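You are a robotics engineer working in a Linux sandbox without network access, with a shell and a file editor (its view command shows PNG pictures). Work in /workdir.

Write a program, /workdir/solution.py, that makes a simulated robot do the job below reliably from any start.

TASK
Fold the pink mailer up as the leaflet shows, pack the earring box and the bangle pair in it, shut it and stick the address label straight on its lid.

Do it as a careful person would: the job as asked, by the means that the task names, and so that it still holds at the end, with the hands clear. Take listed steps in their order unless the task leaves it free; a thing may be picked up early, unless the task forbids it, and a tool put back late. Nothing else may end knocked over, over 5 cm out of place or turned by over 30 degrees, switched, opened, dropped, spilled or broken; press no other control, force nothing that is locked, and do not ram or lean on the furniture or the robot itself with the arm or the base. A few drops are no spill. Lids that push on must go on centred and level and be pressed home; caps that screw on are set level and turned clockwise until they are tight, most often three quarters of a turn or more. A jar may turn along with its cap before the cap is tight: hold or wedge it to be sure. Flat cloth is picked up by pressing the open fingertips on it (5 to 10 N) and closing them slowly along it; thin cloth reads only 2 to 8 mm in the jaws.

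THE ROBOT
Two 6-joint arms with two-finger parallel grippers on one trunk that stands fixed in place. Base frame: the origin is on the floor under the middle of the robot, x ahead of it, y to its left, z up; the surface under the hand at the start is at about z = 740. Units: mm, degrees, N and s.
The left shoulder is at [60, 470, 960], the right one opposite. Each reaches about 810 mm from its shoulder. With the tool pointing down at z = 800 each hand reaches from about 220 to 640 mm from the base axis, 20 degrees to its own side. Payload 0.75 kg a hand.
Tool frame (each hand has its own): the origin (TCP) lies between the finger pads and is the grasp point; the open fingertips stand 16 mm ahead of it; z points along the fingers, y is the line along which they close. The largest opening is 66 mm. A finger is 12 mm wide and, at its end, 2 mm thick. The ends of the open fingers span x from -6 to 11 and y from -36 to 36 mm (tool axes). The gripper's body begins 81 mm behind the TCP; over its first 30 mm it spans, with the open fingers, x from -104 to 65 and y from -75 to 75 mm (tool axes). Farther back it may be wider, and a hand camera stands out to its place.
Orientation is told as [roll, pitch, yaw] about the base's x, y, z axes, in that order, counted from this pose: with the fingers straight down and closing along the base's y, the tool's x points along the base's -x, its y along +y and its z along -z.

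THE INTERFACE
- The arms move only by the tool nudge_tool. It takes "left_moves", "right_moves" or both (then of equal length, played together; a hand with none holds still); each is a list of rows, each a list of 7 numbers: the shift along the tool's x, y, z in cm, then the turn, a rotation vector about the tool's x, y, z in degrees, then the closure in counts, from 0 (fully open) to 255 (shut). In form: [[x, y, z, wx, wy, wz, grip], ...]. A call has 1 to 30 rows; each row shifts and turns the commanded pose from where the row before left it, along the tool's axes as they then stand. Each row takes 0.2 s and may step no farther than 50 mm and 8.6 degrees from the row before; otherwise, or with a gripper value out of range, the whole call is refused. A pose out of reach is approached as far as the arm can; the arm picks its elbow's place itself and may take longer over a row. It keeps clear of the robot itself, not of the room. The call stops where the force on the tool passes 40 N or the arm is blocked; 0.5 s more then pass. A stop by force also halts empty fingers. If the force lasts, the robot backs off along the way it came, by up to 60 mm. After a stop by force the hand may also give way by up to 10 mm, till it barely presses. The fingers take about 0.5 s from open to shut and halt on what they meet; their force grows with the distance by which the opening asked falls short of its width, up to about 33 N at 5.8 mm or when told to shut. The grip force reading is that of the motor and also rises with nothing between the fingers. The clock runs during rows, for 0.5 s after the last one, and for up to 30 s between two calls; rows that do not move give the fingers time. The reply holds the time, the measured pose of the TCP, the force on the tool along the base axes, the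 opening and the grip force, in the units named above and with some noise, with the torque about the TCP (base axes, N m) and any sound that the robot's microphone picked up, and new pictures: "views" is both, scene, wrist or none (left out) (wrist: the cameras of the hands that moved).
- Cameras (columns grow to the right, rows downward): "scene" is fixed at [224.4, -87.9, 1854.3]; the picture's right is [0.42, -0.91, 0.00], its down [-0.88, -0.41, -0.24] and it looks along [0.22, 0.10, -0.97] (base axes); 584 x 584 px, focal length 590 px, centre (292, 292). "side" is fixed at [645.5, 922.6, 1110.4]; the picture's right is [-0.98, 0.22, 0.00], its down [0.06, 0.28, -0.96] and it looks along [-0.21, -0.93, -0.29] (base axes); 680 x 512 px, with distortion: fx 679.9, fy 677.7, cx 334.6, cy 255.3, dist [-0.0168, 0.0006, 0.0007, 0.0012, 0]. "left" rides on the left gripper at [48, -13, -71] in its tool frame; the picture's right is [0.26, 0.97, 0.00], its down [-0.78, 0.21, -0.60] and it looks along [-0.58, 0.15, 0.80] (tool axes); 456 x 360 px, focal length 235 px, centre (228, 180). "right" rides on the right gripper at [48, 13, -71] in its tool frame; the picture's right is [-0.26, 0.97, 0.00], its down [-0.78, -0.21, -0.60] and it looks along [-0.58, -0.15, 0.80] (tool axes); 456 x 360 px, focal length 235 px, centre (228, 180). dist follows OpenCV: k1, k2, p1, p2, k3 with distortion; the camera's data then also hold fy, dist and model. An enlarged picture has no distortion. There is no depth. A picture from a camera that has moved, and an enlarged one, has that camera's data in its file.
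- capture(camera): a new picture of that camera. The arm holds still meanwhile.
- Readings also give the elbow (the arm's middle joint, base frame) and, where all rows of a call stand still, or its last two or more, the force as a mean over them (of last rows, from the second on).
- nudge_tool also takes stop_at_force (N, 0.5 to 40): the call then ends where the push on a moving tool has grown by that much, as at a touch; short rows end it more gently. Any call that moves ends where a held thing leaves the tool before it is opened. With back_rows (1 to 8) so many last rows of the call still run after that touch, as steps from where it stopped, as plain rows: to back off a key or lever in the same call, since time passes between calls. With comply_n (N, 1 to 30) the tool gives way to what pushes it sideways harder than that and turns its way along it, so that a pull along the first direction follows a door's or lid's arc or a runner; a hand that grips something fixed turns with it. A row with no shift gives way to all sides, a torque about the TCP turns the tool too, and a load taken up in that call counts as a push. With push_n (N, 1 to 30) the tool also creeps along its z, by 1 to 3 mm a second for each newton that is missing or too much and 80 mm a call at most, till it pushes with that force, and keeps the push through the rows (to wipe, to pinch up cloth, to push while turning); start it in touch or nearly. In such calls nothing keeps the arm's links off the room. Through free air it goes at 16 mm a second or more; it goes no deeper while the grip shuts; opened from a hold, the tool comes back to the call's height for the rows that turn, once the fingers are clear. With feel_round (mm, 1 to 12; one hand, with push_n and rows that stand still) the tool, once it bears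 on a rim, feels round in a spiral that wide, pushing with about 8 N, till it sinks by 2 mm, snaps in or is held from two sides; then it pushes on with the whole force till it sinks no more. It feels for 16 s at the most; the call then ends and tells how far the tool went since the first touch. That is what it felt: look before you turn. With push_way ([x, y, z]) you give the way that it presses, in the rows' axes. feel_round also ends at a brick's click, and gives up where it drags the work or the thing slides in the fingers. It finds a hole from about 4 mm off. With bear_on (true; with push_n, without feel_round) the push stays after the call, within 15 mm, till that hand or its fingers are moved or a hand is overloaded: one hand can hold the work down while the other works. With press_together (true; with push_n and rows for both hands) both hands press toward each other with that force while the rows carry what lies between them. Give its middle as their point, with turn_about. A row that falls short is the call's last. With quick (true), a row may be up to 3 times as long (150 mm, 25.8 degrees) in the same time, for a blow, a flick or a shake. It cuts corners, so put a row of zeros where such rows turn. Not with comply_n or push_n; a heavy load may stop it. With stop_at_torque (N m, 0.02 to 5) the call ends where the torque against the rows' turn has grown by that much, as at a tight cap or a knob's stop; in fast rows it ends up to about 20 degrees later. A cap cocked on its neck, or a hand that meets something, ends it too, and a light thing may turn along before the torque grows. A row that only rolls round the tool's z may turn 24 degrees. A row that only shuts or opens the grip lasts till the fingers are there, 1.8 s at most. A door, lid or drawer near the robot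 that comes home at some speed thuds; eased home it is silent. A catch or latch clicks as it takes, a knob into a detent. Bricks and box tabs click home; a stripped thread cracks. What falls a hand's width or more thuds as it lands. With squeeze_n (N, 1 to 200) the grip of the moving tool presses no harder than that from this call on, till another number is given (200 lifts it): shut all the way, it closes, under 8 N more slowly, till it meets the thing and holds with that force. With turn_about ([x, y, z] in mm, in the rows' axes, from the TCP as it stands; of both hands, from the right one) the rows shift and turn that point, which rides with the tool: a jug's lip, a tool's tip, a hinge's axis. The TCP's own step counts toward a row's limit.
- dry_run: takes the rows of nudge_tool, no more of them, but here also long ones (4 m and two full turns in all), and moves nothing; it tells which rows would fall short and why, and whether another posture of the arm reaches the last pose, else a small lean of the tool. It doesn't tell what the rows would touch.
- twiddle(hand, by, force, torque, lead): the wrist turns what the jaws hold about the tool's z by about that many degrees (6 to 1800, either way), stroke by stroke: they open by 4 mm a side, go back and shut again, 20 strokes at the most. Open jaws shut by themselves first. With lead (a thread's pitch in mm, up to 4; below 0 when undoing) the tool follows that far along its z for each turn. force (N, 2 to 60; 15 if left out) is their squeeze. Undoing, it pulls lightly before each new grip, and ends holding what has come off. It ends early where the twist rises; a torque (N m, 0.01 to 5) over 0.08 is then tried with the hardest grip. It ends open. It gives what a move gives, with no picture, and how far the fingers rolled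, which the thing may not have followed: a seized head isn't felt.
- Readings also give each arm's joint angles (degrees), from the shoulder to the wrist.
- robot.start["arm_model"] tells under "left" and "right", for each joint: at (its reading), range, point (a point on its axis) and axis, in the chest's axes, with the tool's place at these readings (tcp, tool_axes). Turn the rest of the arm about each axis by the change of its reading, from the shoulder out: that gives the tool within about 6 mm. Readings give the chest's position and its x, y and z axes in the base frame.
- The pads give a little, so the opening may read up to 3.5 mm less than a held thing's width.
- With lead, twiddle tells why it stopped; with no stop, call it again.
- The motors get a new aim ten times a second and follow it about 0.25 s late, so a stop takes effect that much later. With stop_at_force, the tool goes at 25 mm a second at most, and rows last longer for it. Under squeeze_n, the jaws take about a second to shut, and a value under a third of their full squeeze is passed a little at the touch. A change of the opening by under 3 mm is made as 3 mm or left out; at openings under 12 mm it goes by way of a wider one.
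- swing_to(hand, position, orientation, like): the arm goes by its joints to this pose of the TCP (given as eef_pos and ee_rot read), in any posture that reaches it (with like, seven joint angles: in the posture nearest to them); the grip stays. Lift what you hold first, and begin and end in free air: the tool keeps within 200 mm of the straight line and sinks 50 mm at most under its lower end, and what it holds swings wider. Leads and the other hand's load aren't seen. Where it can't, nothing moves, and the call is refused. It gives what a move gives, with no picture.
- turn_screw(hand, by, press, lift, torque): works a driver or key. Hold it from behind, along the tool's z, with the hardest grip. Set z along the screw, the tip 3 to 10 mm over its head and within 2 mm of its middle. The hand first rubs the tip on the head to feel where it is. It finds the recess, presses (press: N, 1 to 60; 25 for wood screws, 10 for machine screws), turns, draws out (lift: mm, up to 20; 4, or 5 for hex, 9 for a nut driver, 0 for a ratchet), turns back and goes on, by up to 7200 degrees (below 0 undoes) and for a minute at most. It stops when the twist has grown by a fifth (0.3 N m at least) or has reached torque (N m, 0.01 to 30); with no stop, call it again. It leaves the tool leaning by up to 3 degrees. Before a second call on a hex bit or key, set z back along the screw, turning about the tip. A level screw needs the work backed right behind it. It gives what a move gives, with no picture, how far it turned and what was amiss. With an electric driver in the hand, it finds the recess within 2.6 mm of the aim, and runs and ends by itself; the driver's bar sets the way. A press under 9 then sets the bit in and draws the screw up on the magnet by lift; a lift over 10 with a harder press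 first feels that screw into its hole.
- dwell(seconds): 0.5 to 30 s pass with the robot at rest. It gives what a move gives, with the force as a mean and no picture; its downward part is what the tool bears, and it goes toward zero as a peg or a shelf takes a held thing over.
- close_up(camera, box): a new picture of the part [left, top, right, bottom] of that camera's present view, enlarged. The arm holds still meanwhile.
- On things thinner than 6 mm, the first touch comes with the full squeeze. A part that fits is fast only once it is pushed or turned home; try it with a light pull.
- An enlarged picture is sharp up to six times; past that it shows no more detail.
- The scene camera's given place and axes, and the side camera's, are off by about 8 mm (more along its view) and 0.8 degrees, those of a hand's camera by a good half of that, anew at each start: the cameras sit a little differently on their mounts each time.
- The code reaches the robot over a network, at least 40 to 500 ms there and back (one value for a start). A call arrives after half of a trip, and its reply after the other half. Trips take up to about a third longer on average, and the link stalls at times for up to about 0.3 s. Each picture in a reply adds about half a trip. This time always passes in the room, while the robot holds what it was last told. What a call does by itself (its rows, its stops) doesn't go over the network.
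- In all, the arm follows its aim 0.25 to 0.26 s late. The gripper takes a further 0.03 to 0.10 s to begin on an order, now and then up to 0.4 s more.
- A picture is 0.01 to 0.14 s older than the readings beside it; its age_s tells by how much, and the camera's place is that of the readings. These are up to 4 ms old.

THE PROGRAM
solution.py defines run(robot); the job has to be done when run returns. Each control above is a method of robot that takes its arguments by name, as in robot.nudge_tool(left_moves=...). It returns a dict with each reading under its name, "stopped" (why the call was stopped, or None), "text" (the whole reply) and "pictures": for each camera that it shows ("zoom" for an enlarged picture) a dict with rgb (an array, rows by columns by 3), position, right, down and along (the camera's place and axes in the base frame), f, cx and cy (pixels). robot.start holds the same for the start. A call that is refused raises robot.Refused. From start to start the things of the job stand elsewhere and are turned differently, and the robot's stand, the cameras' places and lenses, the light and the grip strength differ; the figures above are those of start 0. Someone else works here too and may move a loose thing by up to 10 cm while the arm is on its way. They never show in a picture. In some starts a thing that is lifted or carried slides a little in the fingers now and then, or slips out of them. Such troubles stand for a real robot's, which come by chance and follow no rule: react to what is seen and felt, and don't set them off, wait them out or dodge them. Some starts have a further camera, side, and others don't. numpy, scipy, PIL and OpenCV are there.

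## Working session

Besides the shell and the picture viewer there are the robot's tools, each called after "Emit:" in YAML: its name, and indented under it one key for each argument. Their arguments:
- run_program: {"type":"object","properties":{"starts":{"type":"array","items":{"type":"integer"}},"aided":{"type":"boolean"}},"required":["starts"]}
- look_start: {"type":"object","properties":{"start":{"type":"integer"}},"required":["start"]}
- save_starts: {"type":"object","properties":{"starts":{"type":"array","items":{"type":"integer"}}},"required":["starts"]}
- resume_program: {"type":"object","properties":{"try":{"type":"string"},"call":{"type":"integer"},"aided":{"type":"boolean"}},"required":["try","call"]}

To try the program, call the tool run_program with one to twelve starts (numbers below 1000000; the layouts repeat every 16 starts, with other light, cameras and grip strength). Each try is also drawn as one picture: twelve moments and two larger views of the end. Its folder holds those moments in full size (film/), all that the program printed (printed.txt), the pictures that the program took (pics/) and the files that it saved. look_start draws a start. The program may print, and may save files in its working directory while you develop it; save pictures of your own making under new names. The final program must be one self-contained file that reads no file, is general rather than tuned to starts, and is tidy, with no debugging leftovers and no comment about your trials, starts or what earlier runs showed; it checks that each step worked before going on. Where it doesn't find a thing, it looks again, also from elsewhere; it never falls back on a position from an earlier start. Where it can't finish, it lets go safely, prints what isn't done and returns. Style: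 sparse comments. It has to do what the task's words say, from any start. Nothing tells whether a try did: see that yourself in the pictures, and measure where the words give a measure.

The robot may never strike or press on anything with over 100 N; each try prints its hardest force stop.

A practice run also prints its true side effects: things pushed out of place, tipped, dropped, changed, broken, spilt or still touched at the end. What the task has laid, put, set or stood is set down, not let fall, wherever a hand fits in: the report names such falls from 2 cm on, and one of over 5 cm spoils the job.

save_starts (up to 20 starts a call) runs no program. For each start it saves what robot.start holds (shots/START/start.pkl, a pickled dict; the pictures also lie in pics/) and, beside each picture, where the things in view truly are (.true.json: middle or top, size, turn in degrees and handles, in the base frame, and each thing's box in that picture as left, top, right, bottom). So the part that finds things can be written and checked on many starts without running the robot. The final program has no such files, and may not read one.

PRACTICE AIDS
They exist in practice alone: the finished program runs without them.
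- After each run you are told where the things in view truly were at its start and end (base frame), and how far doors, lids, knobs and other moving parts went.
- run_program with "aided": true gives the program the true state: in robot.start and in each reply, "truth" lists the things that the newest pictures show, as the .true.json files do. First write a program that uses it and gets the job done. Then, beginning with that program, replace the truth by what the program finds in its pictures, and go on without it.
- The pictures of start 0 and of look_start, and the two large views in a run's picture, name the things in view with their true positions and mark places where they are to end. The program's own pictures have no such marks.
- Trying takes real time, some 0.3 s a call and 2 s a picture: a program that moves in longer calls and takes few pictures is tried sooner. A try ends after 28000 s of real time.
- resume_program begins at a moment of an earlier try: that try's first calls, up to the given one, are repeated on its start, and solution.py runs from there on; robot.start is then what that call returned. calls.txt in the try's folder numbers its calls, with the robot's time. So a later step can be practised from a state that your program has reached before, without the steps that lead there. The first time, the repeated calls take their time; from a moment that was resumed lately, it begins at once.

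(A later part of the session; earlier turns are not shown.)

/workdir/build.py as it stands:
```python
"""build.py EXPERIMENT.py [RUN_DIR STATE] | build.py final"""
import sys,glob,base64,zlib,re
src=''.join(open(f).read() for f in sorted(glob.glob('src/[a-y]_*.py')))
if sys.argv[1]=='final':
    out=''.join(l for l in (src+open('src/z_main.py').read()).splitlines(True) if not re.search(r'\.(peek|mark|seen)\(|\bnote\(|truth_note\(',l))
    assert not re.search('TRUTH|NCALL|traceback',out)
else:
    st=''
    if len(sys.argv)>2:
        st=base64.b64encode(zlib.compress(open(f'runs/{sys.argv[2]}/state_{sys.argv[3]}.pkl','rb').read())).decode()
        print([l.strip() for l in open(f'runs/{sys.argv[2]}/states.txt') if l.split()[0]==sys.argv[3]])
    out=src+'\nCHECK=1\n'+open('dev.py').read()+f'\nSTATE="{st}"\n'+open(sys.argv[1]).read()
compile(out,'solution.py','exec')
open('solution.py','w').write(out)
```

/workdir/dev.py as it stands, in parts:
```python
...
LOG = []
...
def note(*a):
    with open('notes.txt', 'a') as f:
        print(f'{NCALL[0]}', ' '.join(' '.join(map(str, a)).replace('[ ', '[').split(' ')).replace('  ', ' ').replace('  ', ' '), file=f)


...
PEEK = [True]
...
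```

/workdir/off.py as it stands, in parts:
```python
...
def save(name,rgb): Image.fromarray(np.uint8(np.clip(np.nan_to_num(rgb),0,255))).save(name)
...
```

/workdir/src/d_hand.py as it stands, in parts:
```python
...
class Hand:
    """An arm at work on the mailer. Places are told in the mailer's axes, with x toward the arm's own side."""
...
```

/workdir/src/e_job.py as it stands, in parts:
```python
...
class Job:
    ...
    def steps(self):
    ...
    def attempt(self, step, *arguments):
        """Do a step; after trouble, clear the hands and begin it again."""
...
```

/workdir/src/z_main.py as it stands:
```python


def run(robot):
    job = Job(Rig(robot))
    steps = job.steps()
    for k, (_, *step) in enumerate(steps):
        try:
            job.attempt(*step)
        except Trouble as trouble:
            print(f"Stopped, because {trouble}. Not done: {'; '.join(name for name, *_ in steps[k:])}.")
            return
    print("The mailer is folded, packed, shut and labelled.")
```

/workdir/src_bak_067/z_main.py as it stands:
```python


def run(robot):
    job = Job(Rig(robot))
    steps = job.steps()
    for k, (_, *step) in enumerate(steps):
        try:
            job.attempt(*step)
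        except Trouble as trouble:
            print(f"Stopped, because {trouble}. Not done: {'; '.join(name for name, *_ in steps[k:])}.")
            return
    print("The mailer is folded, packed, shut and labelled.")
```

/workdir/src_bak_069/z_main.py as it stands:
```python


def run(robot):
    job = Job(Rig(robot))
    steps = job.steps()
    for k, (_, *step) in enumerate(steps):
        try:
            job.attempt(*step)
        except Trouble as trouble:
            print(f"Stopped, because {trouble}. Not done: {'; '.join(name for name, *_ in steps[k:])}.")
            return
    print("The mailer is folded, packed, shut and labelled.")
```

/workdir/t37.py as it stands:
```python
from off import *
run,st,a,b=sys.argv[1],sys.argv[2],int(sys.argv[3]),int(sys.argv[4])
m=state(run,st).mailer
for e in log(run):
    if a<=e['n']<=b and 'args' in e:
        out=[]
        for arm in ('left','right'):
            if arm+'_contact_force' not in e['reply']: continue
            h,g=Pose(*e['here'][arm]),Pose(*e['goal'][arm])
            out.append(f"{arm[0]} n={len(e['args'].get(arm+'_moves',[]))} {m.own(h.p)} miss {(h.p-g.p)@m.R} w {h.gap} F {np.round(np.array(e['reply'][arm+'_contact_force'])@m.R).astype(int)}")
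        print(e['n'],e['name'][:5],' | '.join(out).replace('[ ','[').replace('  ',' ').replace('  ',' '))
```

```bash
cd /workdir && cp solution.py old/solution_069.py; cat seq.py; python3 seq.py 069_start303 205 312; ls runs/069_start303/pics | grep png | tail -16
```

```text
import sys
L=[l.split() for l in open(f'runs/{sys.argv[1]}/calls.txt')]
a,b=int(sys.argv[2]),int(sys.argv[3])
print(' '.join(f"{L[i][0]}:{float(L[i][1])-float(L[i-1][1]):.1f}{'' if L[i][3][0]=='n' else L[i][3][:2]}" for i in range(a-1,min(b,len(L)))))
205:0.9sw 206:2.1 207:2.2 208:0.9sw 209:0.9sw 210:1.2 211:2.7 212:2.2 213:3.1 214:2.9 215:2.9 216:0.2cl 217:6.9 218:2.4 219:2.7 220:1.9 221:1.1 222:1.0 223:1.9 224:1.6 225:1.7 226:2.3 227:1.5 228:0.1cl 229:5.3 230:1.4 231:6.8 232:4.6dw 233:1.7 234:1.6 235:3.1 236:0.2cl 237:2.1ca 238:6.5sw 239:2.5 240:1.5 241:6.0 242:4.7dw 243:1.7 244:1.7 245:2.5 246:0.2cl 247:2.0ca 248:3.5sw 249:2.3 250:1.5 251:1.0 252:6.7 253:1.9 254:2.1 255:0.8 256:1.5 257:1.2 258:6.3 259:2.1 260:1.4 261:0.9sw 262:1.5 263:3.3 264:2.4 265:0.9sw 266:1.7 267:3.3 268:1.9 269:0.2cl 270:1.0ca 271:0.4cl 272:3.6 273:1.9 274:1.1 275:1.9 276:1.4 277:2.1 278:1.3 279:4.8 280:1.8 281:0.9sw 282:1.9 283:3.3 284:2.7 285:0.8sw 286:1.7 287:3.3 288:2.1 289:0.1cl 290:1.2ca 291:0.3cl 292:3.9 293:1.9 294:1.1 295:1.0 296:1.1 297:1.9 298:1.5 299:1.8 300:1.3 301:4.3 302:1.0 303:1.1 304:1.9 305:0.9sw 306:1.8 307:3.4 308:2.7 309:0.8sw 310:1.5 311:3.3 312:2.2
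190_zoom.png
198_zoom.png
207_zoom.png
235_zoom.png
255_zoom.png
267_zoom.png
276_zoom.png
277_scene.png
286_zoom.png
287_scene.png
310_zoom.png
311_scene.png
312_zoom.png
331_zoom.png
332_scene.png
333_zoom.png
```

View /workdir/runs/069_start303/film.png

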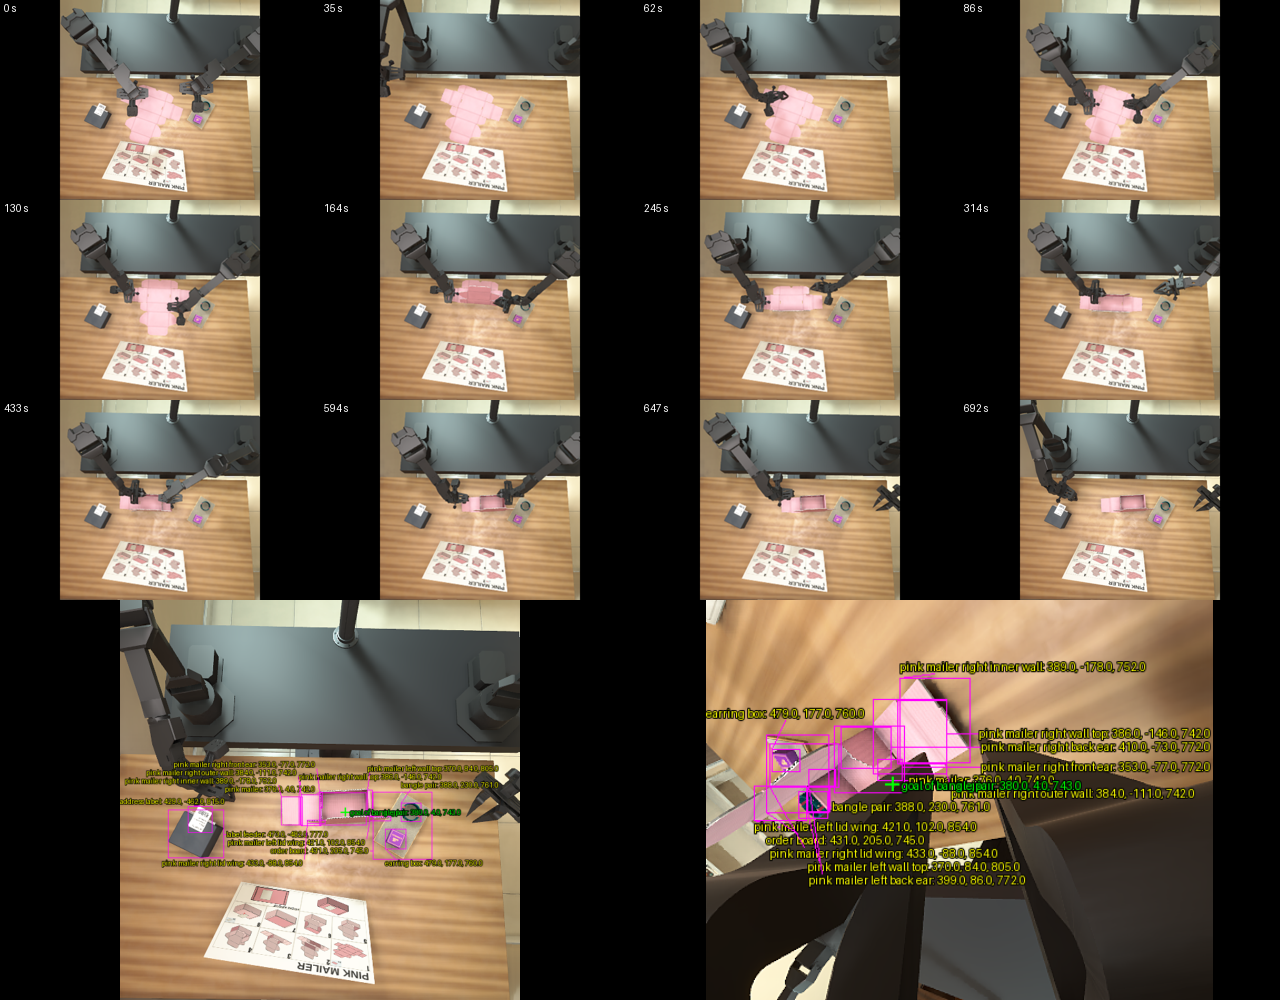

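```bash
cd /workdir && python3 - <<'E'
from PIL import Image
d='runs/069_start303/pics/'
fs=['235_zoom','255_zoom','267_zoom','286_zoom','310_zoom','333_zoom']
W=Image.new('RGB',(1500,1000))
for i,f in enumerate(fs):
    W.paste(Image.open(d+f+'.png').convert('RGB').resize((500,500)),(i%3*500,i//3*500))
W.save('a.png')
E
ls runs/069_start303/film
```

```text
00_0s.png
01_35s.png
02_62s.png
03_86s.png
04_130s.png
05_164s.png
06_245s.png
07_314s.png
08_433s.png
09_594s.png
10_647s.png
11_692s.png
```

View /workdir/a.png

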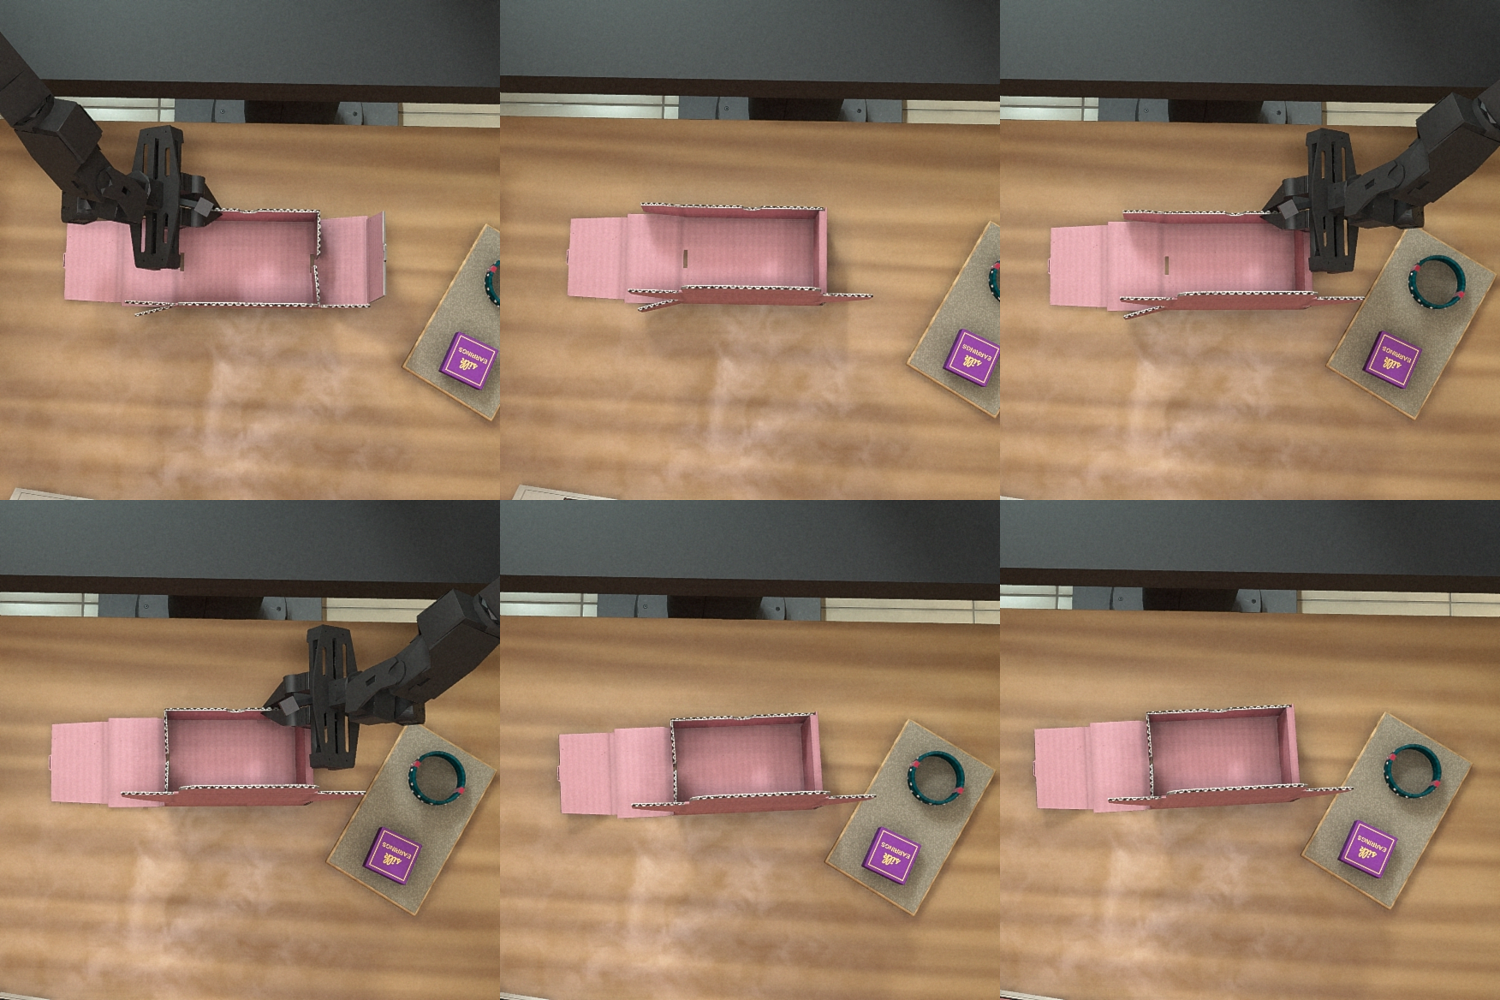

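```bash
cd /workdir && cat > x/pry4.py <<'E'
PEEK[0]=False
FIRST,LAST=0,4
def experiment(job):
    _raise=Hand.raise_side
    def raise_side(self):
        PEEK[0]=self.s>0
        try: return _raise(self)
        finally: PEEK[0]=False
    Hand.raise_side=raise_side
    for k,(name,*step) in enumerate(job.steps()):
        if FIRST<=k<=LAST:
            note('==',k,name,LOG[-1]['reply'].get('t') if LOG else ''); job.mark(f's{k}'); job.attempt(*step)
E
python3 build.py x/pry4.py; for r in runs/06[3478]_*; do grep -h -E "pried" $r/notes.txt | sed -E 's/.*(R \[1[4-7][0-9]\.[0-9]* -[123][0-9]\.?[0-9]* [^|]*).*/\1/' | grep '^R' | cut -c1-70 | tr '\n' ' '; echo $r; done
```

```text
R [148.6 -25.7 59.3] miss [5. 3.5 -1. ] w 65.9 F [5 -2 1]  R [160.7 -25.4 48.2] miss [1.9 2.8 0.1] w 65.9 F [1 1 -2]  runs/063_start11
R [148.5 -24.7 59.5] miss [5. 2.2 -1.8] w 66.0 F [3 0 -1]  R [162.8 -23.9 44.4] miss [3.2 1.4 -3. ] w 66.0 F [2 1 -1]  runs/063_start15
R [150.4 -18.8 63.6] miss [7.2 9.5 2.9] w 66.1 F [10 -2 9]  R [159.6 -26.1 46.3] miss [1. 1. -1.5] w 66.1 F [1 0 -3]  runs/063_start2
R [149. -24.7 59.3] miss [5.7 3. -1.6] w 66.0 F [5 -1 2]  R [162.3 -22.5 45.4] miss [3.3 3.9 -2.3] w 66.0 F [1 0 -2]  runs/063_start22
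R [148.8 -24.3 59.2] miss [5.3 3.8 -1.6] w 66.1 F [5 -1 2] ['stops so  R [163.2 -24.7 46.9] miss [4.2 2.3 -1. ] w 66.1 F [2 1 -2] ['stops so  runs/063_start24
R [147.5 -25.2 60.7] miss [4.3 2.3 -0.3] w 65.9 F [4 -1 1]  R [163.5 -24.3 45.1] miss [4.4 1.8 -2.3] w 65.9 F [2 0 -1]  runs/063_start26
R [149.9 -24.4 60. ] miss [6.5 4.2 -0.5] w 65.9 F [6 -2 2]  R [161.9 -25.5 46.1] miss [3.2 2. -1.9] w 65.9 F [2 1 -2]  runs/063_start33
R [157.2 -20.8 60.5] miss [13.8 6.6 -0.6] w 66.0 F [12 -3 11]  R [160.8 -25.6 46.2] miss [1.6 0.4 -1.3] w 65.8 F [1 0 -1]  runs/063_start4
R [148.3 -25.5 58. ] miss [4.7 3.5 -2.3] w 66.0 F [4 -2 1]  R [162.6 -26. 47.2] miss [3.8 2. -0.9] w 66.0 F [1 0 -3]  runs/064_start101
R [146.7 -24.1 60. ] miss [3.3 3.7 -1. ] w 65.8 F [5 -2 2]  R [162. -23. 46.4] miss [3. 3.4 -1.3] w 65.8 F [2 1 -1]  runs/064_start103
R [147.2 -24.7 61.3] miss [3.7 2.5 0.2] w 66.1 F [4 -1 0]  R [162.4 -23.5 45.7] miss [3.1 2.2 -1.8] w 66.1 F [2 0 -1]  runs/064_start108
R [149.5 -24.3 58.9] miss [5.8 4.8 -1.3] w 66.1 F [6 -2 1]  R [162.9 -26.5 46. ] miss [4.1 1.7 -2.2] w 66.1 F [3 1 -1]  runs/064_start110
R [148.7 -25.1 59.2] miss [5.1 3. -1.6] w 66.1 F [5 -2 1] ['stops so f R [163.5 -23.1 44.9] miss [4.5 3.8 -3.1] w 66.1 F [2 1 -2] ['stops so  runs/064_start112
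R [147.7 -23.7 61.4] miss [4.4 4.2 0.6] w 66.0 F [5 -1 1]  R [163.5 -24.5 47.3] miss [4.5 2.2 -0.5] w 66.0 F [1 1 -3]  runs/064_start115
R [159.1 -20.6 59.4] miss [15.7 7.3 -1.5] w 66.0 F [12 -4 8]  R [160.6 -25.1 45.1] miss [1.6 1.7 -2.7] w 66.0 F [1 1 -2]  runs/064_start121
R [145.3 -23.6 57.7] miss [1.9 4.6 -3. ] w 66.1 F [4 -2 2]  R [162.1 -26.3 45. ] miss [3.2 0.6 -2.9] w 66.1 F [2 -1 -2]  runs/064_start125
R [147.9 -24.6 60. ] miss [4.7 2.3 -1.2] w 66.0 F [3 0 -1]  R [162.8 -23.6 47.2] miss [3.4 1.8 0. ] w 66.0 F [3 1 -1]  runs/064_start127
R [147.5 -23.8 60. ] miss [4.2 3.7 -1. ] w 66.0 F [5 -2 2]  R [161.9 -23.5 45.9] miss [2.8 2.6 -1.6] w 65.8 F [1 0 -2]  runs/064_start132
R [147.9 -24.8 60.7] miss [4.3 4.2 0.4] w 65.9 F [5 -2 0]  R [162.2 -24.9 45.9] miss [3.5 3.3 -2.1] w 65.9 F [1 1 0]  runs/064_start139
R [149.3 -23.8 59.1] miss [5.9 3.9 -1.9] w 66.0 F [5 -1 1]  R [163.7 -24.3 48.1] miss [4.6 2. 0.5] w 66.0 F [2 0 -2]  runs/064_start22
runs/067_start200
R [147.2 -23.7 60.9] miss [3.6 3. -0.4] w 65.9 F [3 -1 -1]  R [163.4 -22.5 46.2] miss [3.7 2.7 -1.1] w 65.9 F [2 1 -1]  runs/067_start207
R [149.5 -24.1 57.9] miss [6.1 4.6 -2.7] w 66.0 F [6 0 2]  R [162.5 -26. 46.3] miss [3.8 1.6 -1.6] w 66.0 F [2 0 -2]  runs/067_start209
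R [148.6 -25.1 59.7] miss [5.3 3.3 -1. ] w 66.0 F [5 -1 2]  R [163.4 -23.7 47.2] miss [4.7 3.5 -0.6] w 66.0 F [2 1 -2]  runs/067_start210
R [159.7 -20. 58.7] miss [16. 7.1 -2.5] w 66.0 F [14 -4 10]  R [162.1 -23.1 46.8] miss [2.6 2.6 -0.8] w 66.0 F [0 0 -2]  R [144.4 -27.6 60.2] miss [0.8 0. -0.8] w 66.0 F [3 -1 0]  R [160.3 -26.7 46.5] miss [1.1 -0.4 -1.3] w 66.0 F [1 0 -2]  runs/067_start212
R [147.1 -26.5 59.1] miss [3.7 2.5 -1.2] w 65.9 F [4 -2 0] ['stops so  R [162.1 -26.6 45.1] miss [3.5 1.5 -2.9] w 65.9 F [3 -1 -2] ['stops so runs/067_start213
R [148.5 -24.5 59.5] miss [5. 3.2 -1.5] w 66.0 F [4 0 1]  R [162.3 -23.8 46.5] miss [3.2 2.5 -1.3] w 66.0 F [2 1 -2]  runs/067_start214
R [148.5 -26. 60.2] miss [5.2 1.8 -0.7] w 66.1 F [5 -2 2]  R [161.4 -25.2 46. ] miss [2.4 1.2 -1.7] w 66.1 F [1 2 -2]  R [146. -25.8 58.9] miss [2.5 2.3 -1.9] w 65.8 F [3 -1 0]  R [161. -26.1 46.4] miss [2. 0.8 -1.5] w 65.8 F [1 0 -1]  runs/067_start215
R [148.4 -25.9 59.5] miss [4.8 3.3 -0.7] w 65.9 F [5 -1 1]  R [160.9 -24.4 47.1] miss [2.2 3.9 -1. ] w 65.9 F [2 0 -1]  runs/067_start219
R [150.7 -20.4 63.1] miss [7.1 6.6 1.8] w 65.9 F [6 -1 4]  R [160.7 -25.2 45.4] miss [1.2 0.4 -2.2] w 65.9 F [1 1 -2]  runs/067_start220
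R [148.1 -26.6 59. ] miss [4.6 1.5 -1.8] w 65.9 F [5 -1 1]  R [161.8 -23.3 44.9] miss [2.8 3.5 -3. ] w 65.9 F [3 0 -1]  runs/067_start221
R [146.5 -25.2 58.4] miss [2.9 4. -1.8] w 65.9 F [5 -3 0]  R [163.4 -26.9 44.3] miss [4.8 1.4 -3.8] w 65.9 F [2 -1 -1]  runs/067_start222
R [148.8 -24.8 59.6] miss [5.6 3.6 -1. ] w 66.1 F [4 -1 1]  R [162.5 -23.1 48. ] miss [3.8 4.1 0.2] w 65.8 F [4 1 -1]  runs/068_start200
R [147.5 -25.3 59.9] miss [4. 1.6 -1.4] w 65.9 F [3 -1 -1]  R [163.9 -23. 44.9] miss [4.4 2.4 -2.3] w 65.9 F [3 0 -2]  runs/068_start207
R [147.9 -25.4 60.2] miss [4.5 3.3 -0.3] w 66.0 F [6 -2 2] ['stops so  R [162.5 -25. 44.9] miss [3.8 2.6 -3.1] w 66.0 F [2 0 -2] ['stops so f runs/068_start209
R [149.6 -25.3 58.9] miss [6.1 2.8 -1.9] w 66.0 F [4 -2 1]  R [164. -24.7 47. ] miss [5. 2.2 -1. ] w 66.0 F [2 0 -1]  runs/068_start210
R [152.1 -20.9 61.7] miss [8.4 8. 1.3] w 65.9 F [11 -3 9]  R [160.9 -27.2 47. ] miss [2. 0.7 -1.1] w 65.9 F [1 0 -2]  runs/068_start213
R [148.8 -26.1 59.6] miss [5.2 3. -0.7] w 65.9 F [6 -1 1]  R [162.9 -25.5 46.1] miss [4.2 2.7 -2. ] w 65.9 F [2 1 -2]  runs/068_start219
```

Emit:
run_program:
  starts: [303]
  aided: true

```text
start 303: the program ran to its end; ended at 719 s after 304 calls; force stops 0; side effects: none; picture: runs/070_start303/film.png
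truly, at the start (base frame, mm): pink mailer middle [382.0, -136.0, 741.0], turned -109.0 degrees; earring box middle [479.0, 177.0, 760.0], turned -115.0 degrees; pink mailer inside top [386.0, -137.0, 743.0], turned -109.0 degrees; bangle pair middle [388.0, 230.0, 761.0], turned -121.0 degrees; address label middle [429.0, -462.0, 815.0], turned -115.0 degrees; pink mailer right outer wall middle [345.0, -245.0, 741.0], turned to -0.0 degrees (shut 90.0, open 0.0); pink mailer right wall top middle [334.0, -278.0, 741.0], turned to -0.0 degrees (shut 90.0, open 0.0); pink mailer right back ear middle [427.0, -259.0, 741.0], turned to 0.0 degrees (shut 90.0, open 0.0); pink mailer right front ear middle [272.0, -207.0, 741.0], turned to -0.0 degrees (shut 90.0, open 0.0); pink mailer right inner wall middle [323.0, -310.0, 741.0], turned to -0.0 degrees (shut 90.0, open 0.0); pink mailer back wall middle [461.0, -162.0, 741.0], turned to -0.0 degrees (shut 90.0, open 0.0); pink mailer front wall middle [304.0, -109.0, 741.0], turned to 0.0 degrees (shut 90.0, open 0.0); pink mailer right lid wing middle [507.0, -278.0, 741.0], turned to 0.0 degrees (shut 90.0, open 0.0); pink mailer lid middle [538.0, -188.0, 741.0], turned to -0.0 degrees (shut 90.0, open 0.0); pink mailer left front ear middle [338.0, -12.0, 741.0], turned to -0.0 degrees (shut 90.0, open 0.0); pink mailer left inner wall middle [441.0, 39.0, 741.0], turned to -0.0 degrees (shut 90.0, open 0.0)
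truly, at the end (base frame, mm): pink mailer middle [371.0, -3.0, 741.0], turned -89.0 degrees; earring box middle [479.0, 177.0, 760.0], turned -115.0 degrees; pink mailer inside top [375.0, -3.0, 743.0], turned -89.0 degrees; bangle pair middle [388.0, 230.0, 761.0], turned -121.0 degrees; address label middle [429.0, -462.0, 815.0], turned -115.0 degrees; label feeder middle [473.0, -482.0, 777.0], turned -115.0 degrees; pink mailer left lid wing middle [421.0, 92.0, 854.0], turned to 1.1 degrees (shut 90.0, open 0.0); order board middle [431.0, 205.0, 745.0], turned -121.0 degrees; pink mailer left wall top middle [370.0, 77.0, 805.0], turned to 83.0 degrees (shut 90.0, open 0.0); pink mailer left back ear middle [399.0, 77.0, 772.0], turned to 89.5 degrees (shut 90.0, open 0.0); pink mailer left outer wall middle [370.0, 80.0, 773.0], turned to 89.6 degrees (shut 90.0, open 0.0); pink mailer tuck flap middle [424.0, -3.0, 932.0], turned to -0.0 degrees (shut 90.0, open 0.0); pink mailer left inner wall middle [370.0, 73.0, 775.0], turned to 96.3 degrees (shut 90.0, open 0.0); pink mailer right lid wing middle [424.0, -98.0, 854.0], turned to 2.9 degrees (shut 90.0, open 0.0); pink mailer left front ear middle [341.0, 76.0, 771.0], turned to 89.5 degrees (shut 90.0, open 0.0); pink mailer right wall top middle [372.0, -84.0, 805.0], turned to 80.6 degrees (shut 90.0, open 0.0)
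truly, parts that move: pink mailer right outer wall turns from 90 (shut) to 0 (open) degrees: -0 at the start, -21.8 to 89.9 on the way, 89.6 at the end; pink mailer right wall top turns from 90 (shut) to 0 (open) degrees: -0 at the start, -0.6 to 98.4 on the way, 80.6 at the end; pink mailer right back ear turns from 90 (shut) to 0 (open) degrees: 0 at the start, -26.8 to 161 on the way, 89.5 at the end; pink mailer right front ear turns from 90 (shut) to 0 (open) degrees: -0 at the start, -24.8 to 159.2 on the way, 89.5 at the end; pink mailer right inner wall turns from 90 (shut) to 0 (open) degrees: -0 at the start, -0 to 109.2 on the way, 98.6 at the end; pink mailer back wall turns from 90 (shut) to 0 (open) degrees: -0 at the start, -0 to 146.5 on the way, 89.7 at the end; pink mailer front wall turns from 90 (shut) to 0 (open) degrees: 0 at the start, 0 to 147.2 on the way, 90.2 at the end; pink mailer right lid wing turns from 90 (shut) to 0 (open) degrees: 0 at the start, 0 to 3.1 on the way, 2.9 at the end
```

```bash
cd /workdir && sed -n '/== 4/,$p' runs/070_start303/notes.txt | grep -v -E '^ (File|return|hand\.|note|~|\^|raise|self|experiment|\s)|^$' | cut -c1-200; grep survey runs/070_start303/notes.txt | cut -c1-120; cat runs/070_start303/states.txt
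```

```text
229 == 4 lock the right side wall 535.5
230 look 361 -81 -89.7 s=0.88 T: Lw=1 Rbe=-12 Rfe=-11 Rw=3 | [-3.6 5.8 1. ] 1 0
242 look 364 -8 -89.2 s=0.91 Rbe=-11 Rfe=-9 T: B=89 F=90 Lbe=90 Lfe=90 Li=96 Lw=1 Lo=90 Lt=83 Rfe=-11 | [-3.9 5.4 2. ] 0 0
246 ear over L [-37.2 -54.4 43.8] miss [5.1 6.3 13.2] w 2.2 F [2 -1 13] | R [50.5 34.9 18.1] miss [-1.6 0.7 1.5] w 0.0 F [2 -2 1] 
251 look 365 -7 -89.3 s=0.59 Rbe=96 Rfe=-10 T: B=90 F=90 Lbe=90 Lfe=90 Li=96 Lw=1 Lo=90 Lt=83 Rbe=93 Rfe=-11 | [-4.4 4.2 2. ] 0 0
256 ear over R [48.6 -34.5 15.3] miss [0.2 2.5 1.8] w 0.0 F [1 1 1] 
261 look 365 -7 -89.2 s=0.60 Rbe=96 Rfe=95 T: B=90 F=90 Lbe=90 Lfe=90 Li=96 Lw=1 Lo=90 Lt=83 Rbe=93 Rfe=92 | [-4. 4. 2.] 0 0
267 pried L [-37.6 -55. 43.6] miss [3.9 7.1 12.9] w 2.2 F [-1 0 14] | R [150.4 -18.7 64.5] miss [7.1 8.2 3.3] w 65.9 F [6 0 6] 
268  T: F=90 Lbe=90 Lfe=90 Li=96 Lo=90 Lt=83 Rfe=92 Ri=52 Rw=3 Rt=9 | [-5. 5.1 2. ] 1 0
269 released R [191.3 -20.6 55.2] miss [-0.9 1.4 0.2] w 65.9 F [-2 2 -1] 
270  T: B=90 F=90 Lbe=90 Lfe=90 Li=96 Lo=90 Lt=83 Rfe=92 Ri=22 | [-5. 5.1 2. ] 1 0
273 pried R [160.5 -23.7 46.2] miss [1. 1.8 -1. ] w 65.9 F [1 0 -2] 
274  T: F=90 Lbe=90 Lfe=90 Li=96 Lo=90 Lt=83 Rbe=93 Rfe=92 Ri=31 Ro=7 Rt=4 | [-5. 5.1 2. ] 1 0
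276 side pinched R [159.4 -20.6 40.8] miss [-1.3 1.4 0.5] w 1.8 F [-3 2 0] 
277  T: F=90 Lbe=90 Lfe=90 Li=96 Lo=90 Lt=83 Rbe=93 Rfe=92 Ri=48 Ro=10 Rt=11 | [-5. 6.1 2. ] 1 0
278 raised R [126.6 -21.1 87.9] miss [-1.6 0.9 1.9] w 1.8 F [-1 0 2] 
279  T: F=90 Lbe=90 Lfe=90 Li=96 Lo=90 Lt=83 Rfe=92 Ri=6 Rw=3 Ro=60 | [-5. 5.1 1. ] 1 0
280 slid R [131.9 -21.8 46.4] miss [-0.5 0.2 -0.8] w 47.2 F [2 -2 1] 
281 deep R [126.5 -21.4 49.3] miss [0.1 0.6 -1.2] w 2.2 F [3 -3 3] 
283 top over R [144.1 -20.7 11.7] miss [-1.2 1.3 1.2] w 2.2 F [4 -2 4] 
284 back R [131.2 -20.8 43.6] miss [-0.3 1.2 -0.8] w 2.2 F [-2 1 0] 
285 free R [131.3 -21.9 117.7] miss [-0.2 0.1 -1.7] w 24.1 F [-1 0 -2] 
290 drawn R [90.2 -23.7 54.1] miss [-0.7 -1.7 1.8] w 58.0 F [2 -3 2] 
291 ironed R [72.8 -22. 45.4] miss [-1.9 3.1 5. ] w 34.2 F [3 -2 5] 
292 low R [68. -16.6 15.1] miss [-0.5 2.4 6.1] w 32.8 F [4 -2 5] 
293  SOUND ['stopped in row 8 (right hand): the held thing left the tool; the commanded pose is now the measured one']
297 squeezed L [-37.1 -53.9 43.4] miss [4.4 8.2 12.8] w 2.2 F [-1 -1 14] | R [80.3 -19.1 14.8] miss [-1.1 1.1 12.4] w 8.6 F [4 -4 20] 
300  SOUND ['heard: click']
300 squeezed R [80.1 -18. 16.4] miss [-1.3 2.1 13.9] w 9.4 F [6 -4 21] ['heard: click']
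52 survey [array([0.4, -0.2, 0.8, 0.4, -0. , 0.2]), array([0.3, 0.1, -0.2, -2.1, 3.2, -1.2])] [('earring box', array([47
s0 0
s1 52
s2 126
s3 160
earsl 192
liftedl 215
s4 229
earsr 261
liftedr 285
end 304
```

```bash
cd /workdir && python3 - <<'E'
from PIL import Image
d='runs/069_start303/pics/'
fs=['235_zoom','255_zoom','267_zoom','276_zoom','286_zoom','310_zoom']
W=Image.new('RGB',(1500,800))
for i,f in enumerate(fs):
    im=Image.open(d+f+'.png').convert('RGB'); s=im.size[0]/500
    W.paste(im.crop([int(v*s) for v in (35,185,235,345)]).resize((500,400),Image.LANCZOS),(i%3*500,i//3*400))
W.save('a.png')
E
python3 t37.py 070_start303 s4 229 243; python3 seq.py 069_start303 195 217
```

```text
229 nudge l n=0 [-444.1 -81.7 176. ] miss [-0.9 -0.6 -0.5] w 26.3 F [1 1 0] | r n=11 [344.5 103.7 249.2] miss [1.6 -0.5 0. ] w 24.5 F [1 2 -1]
230 close 
231 nudge l n=30 [-331.3 -5.6 194.1] miss [-18. -32.8 -19. ] w 44.3 F [1 2 -2] | r n=0 [345.2 102.8 248.5] miss [2.3 -1.4 -0.6] w 24.5 F [0 2 0]
232 nudge l n=9 [-314.3 25.5 212.6] miss [-1. -1.7 -0.6] w 44.3 F [1 1 0] | r n=0 [345.3 102.7 248.5] miss [2.3 -1.5 -0.6] w 24.5 F [0 1 -1]
233 nudge l n=10 [-35.4 -53.3 116.9] miss [0.2 -3.1 0.9] w 44.3 F [-2 -2 0] | r n=0 [345.3 102.6 248.5] miss [2.4 -1.6 -0.7] w 24.5 F [0 1 -1]
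234 nudge l n=6 [-34.1 -52.8 46.8] miss [1.5 -2.6 0.8] w 44.3 F [0 -1 1] | r n=0 [345.6 102.3 248.5] miss [2.7 -1.9 -0.7] w 24.5 F [1 1 0]
235 nudge l n=2 [-36.7 -49.3 44.9] miss [-1.1 0.9 -1.1] w 44.3 F [0 1 1] | r n=0 [345.7 102.3 248.5] miss [2.7 -1.9 -0.7] w 24.5 F [0 2 -1]
236 nudge l n=2 [-36.2 -49.7 44.9] miss [-0.6 0.4 -1.1] w 44.3 F [0 -1 1] | r n=0 [345.6 102.3 248.4] miss [2.7 -1.9 -0.7] w 24.5 F [1 2 0]
237 nudge l n=5 [-36.9 -50.3 44.1] miss [-1.3 -0.2 -1.9] w 2.2 F [-1 -1 2] | r n=0 [345.6 102.3 248.5] miss [2.7 -2. -0.7] w 24.5 F [1 1 0]
238 nudge l n=5 [-36.8 -50.6 44.1] miss [8.4 5.9 17.7] w 2.2 F [0 0 14] | r n=0 [345.6 102.3 248.5] miss [2.7 -2. -0.7] w 24.5 F [1 0 0]
239 nudge l n=5 [-35.9 -51.1 45.3] miss [-0.3 -1. -0.7] w 2.2 F [0 -1 -2] | r n=0 [345.7 102.2 248.4] miss [2.8 -2.1 -0.7] w 24.5 F [0 1 0]
240 nudge l n=8 [-108.5 -50.2 44.9] miss [-1.5 0.9 -1.1] w 2.2 F [3 2 -2] | r n=0 [345.7 102.1 248.4] miss [2.8 -2.1 -0.7] w 24.5 F [0 2 0]
241 nudge l n=4 [-109.9 -50.9 43.6] miss [5.2 6.3 12.9] w 2.2 F [0 0 12] | r n=0 [345.8 102.1 248.8] miss [2.9 -2.1 -0.4] w 24.5 F [0 1 0]
242 close 
243 nudge l n=0 [-110.1 -51.1 43.4] miss [5. 6.1 12.7] w 2.2 F [2 1 13] | r n=12 [72.6 90.4 49.7] miss [-0.6 -1.5 2.9] w 0.0 F [1 -2 1]
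195:1.5 196:2.1 197:1.2 198:0.2cl 199:3.2 200:1.8 201:3.7 202:2.1 203:2.4 204:1.0sw 205:0.9sw 206:2.1 207:2.2 208:0.9sw 209:0.9sw 210:1.2 211:2.7 212:2.2 213:3.1 214:2.9 215:2.9 216:0.2cl 217:6.9
```

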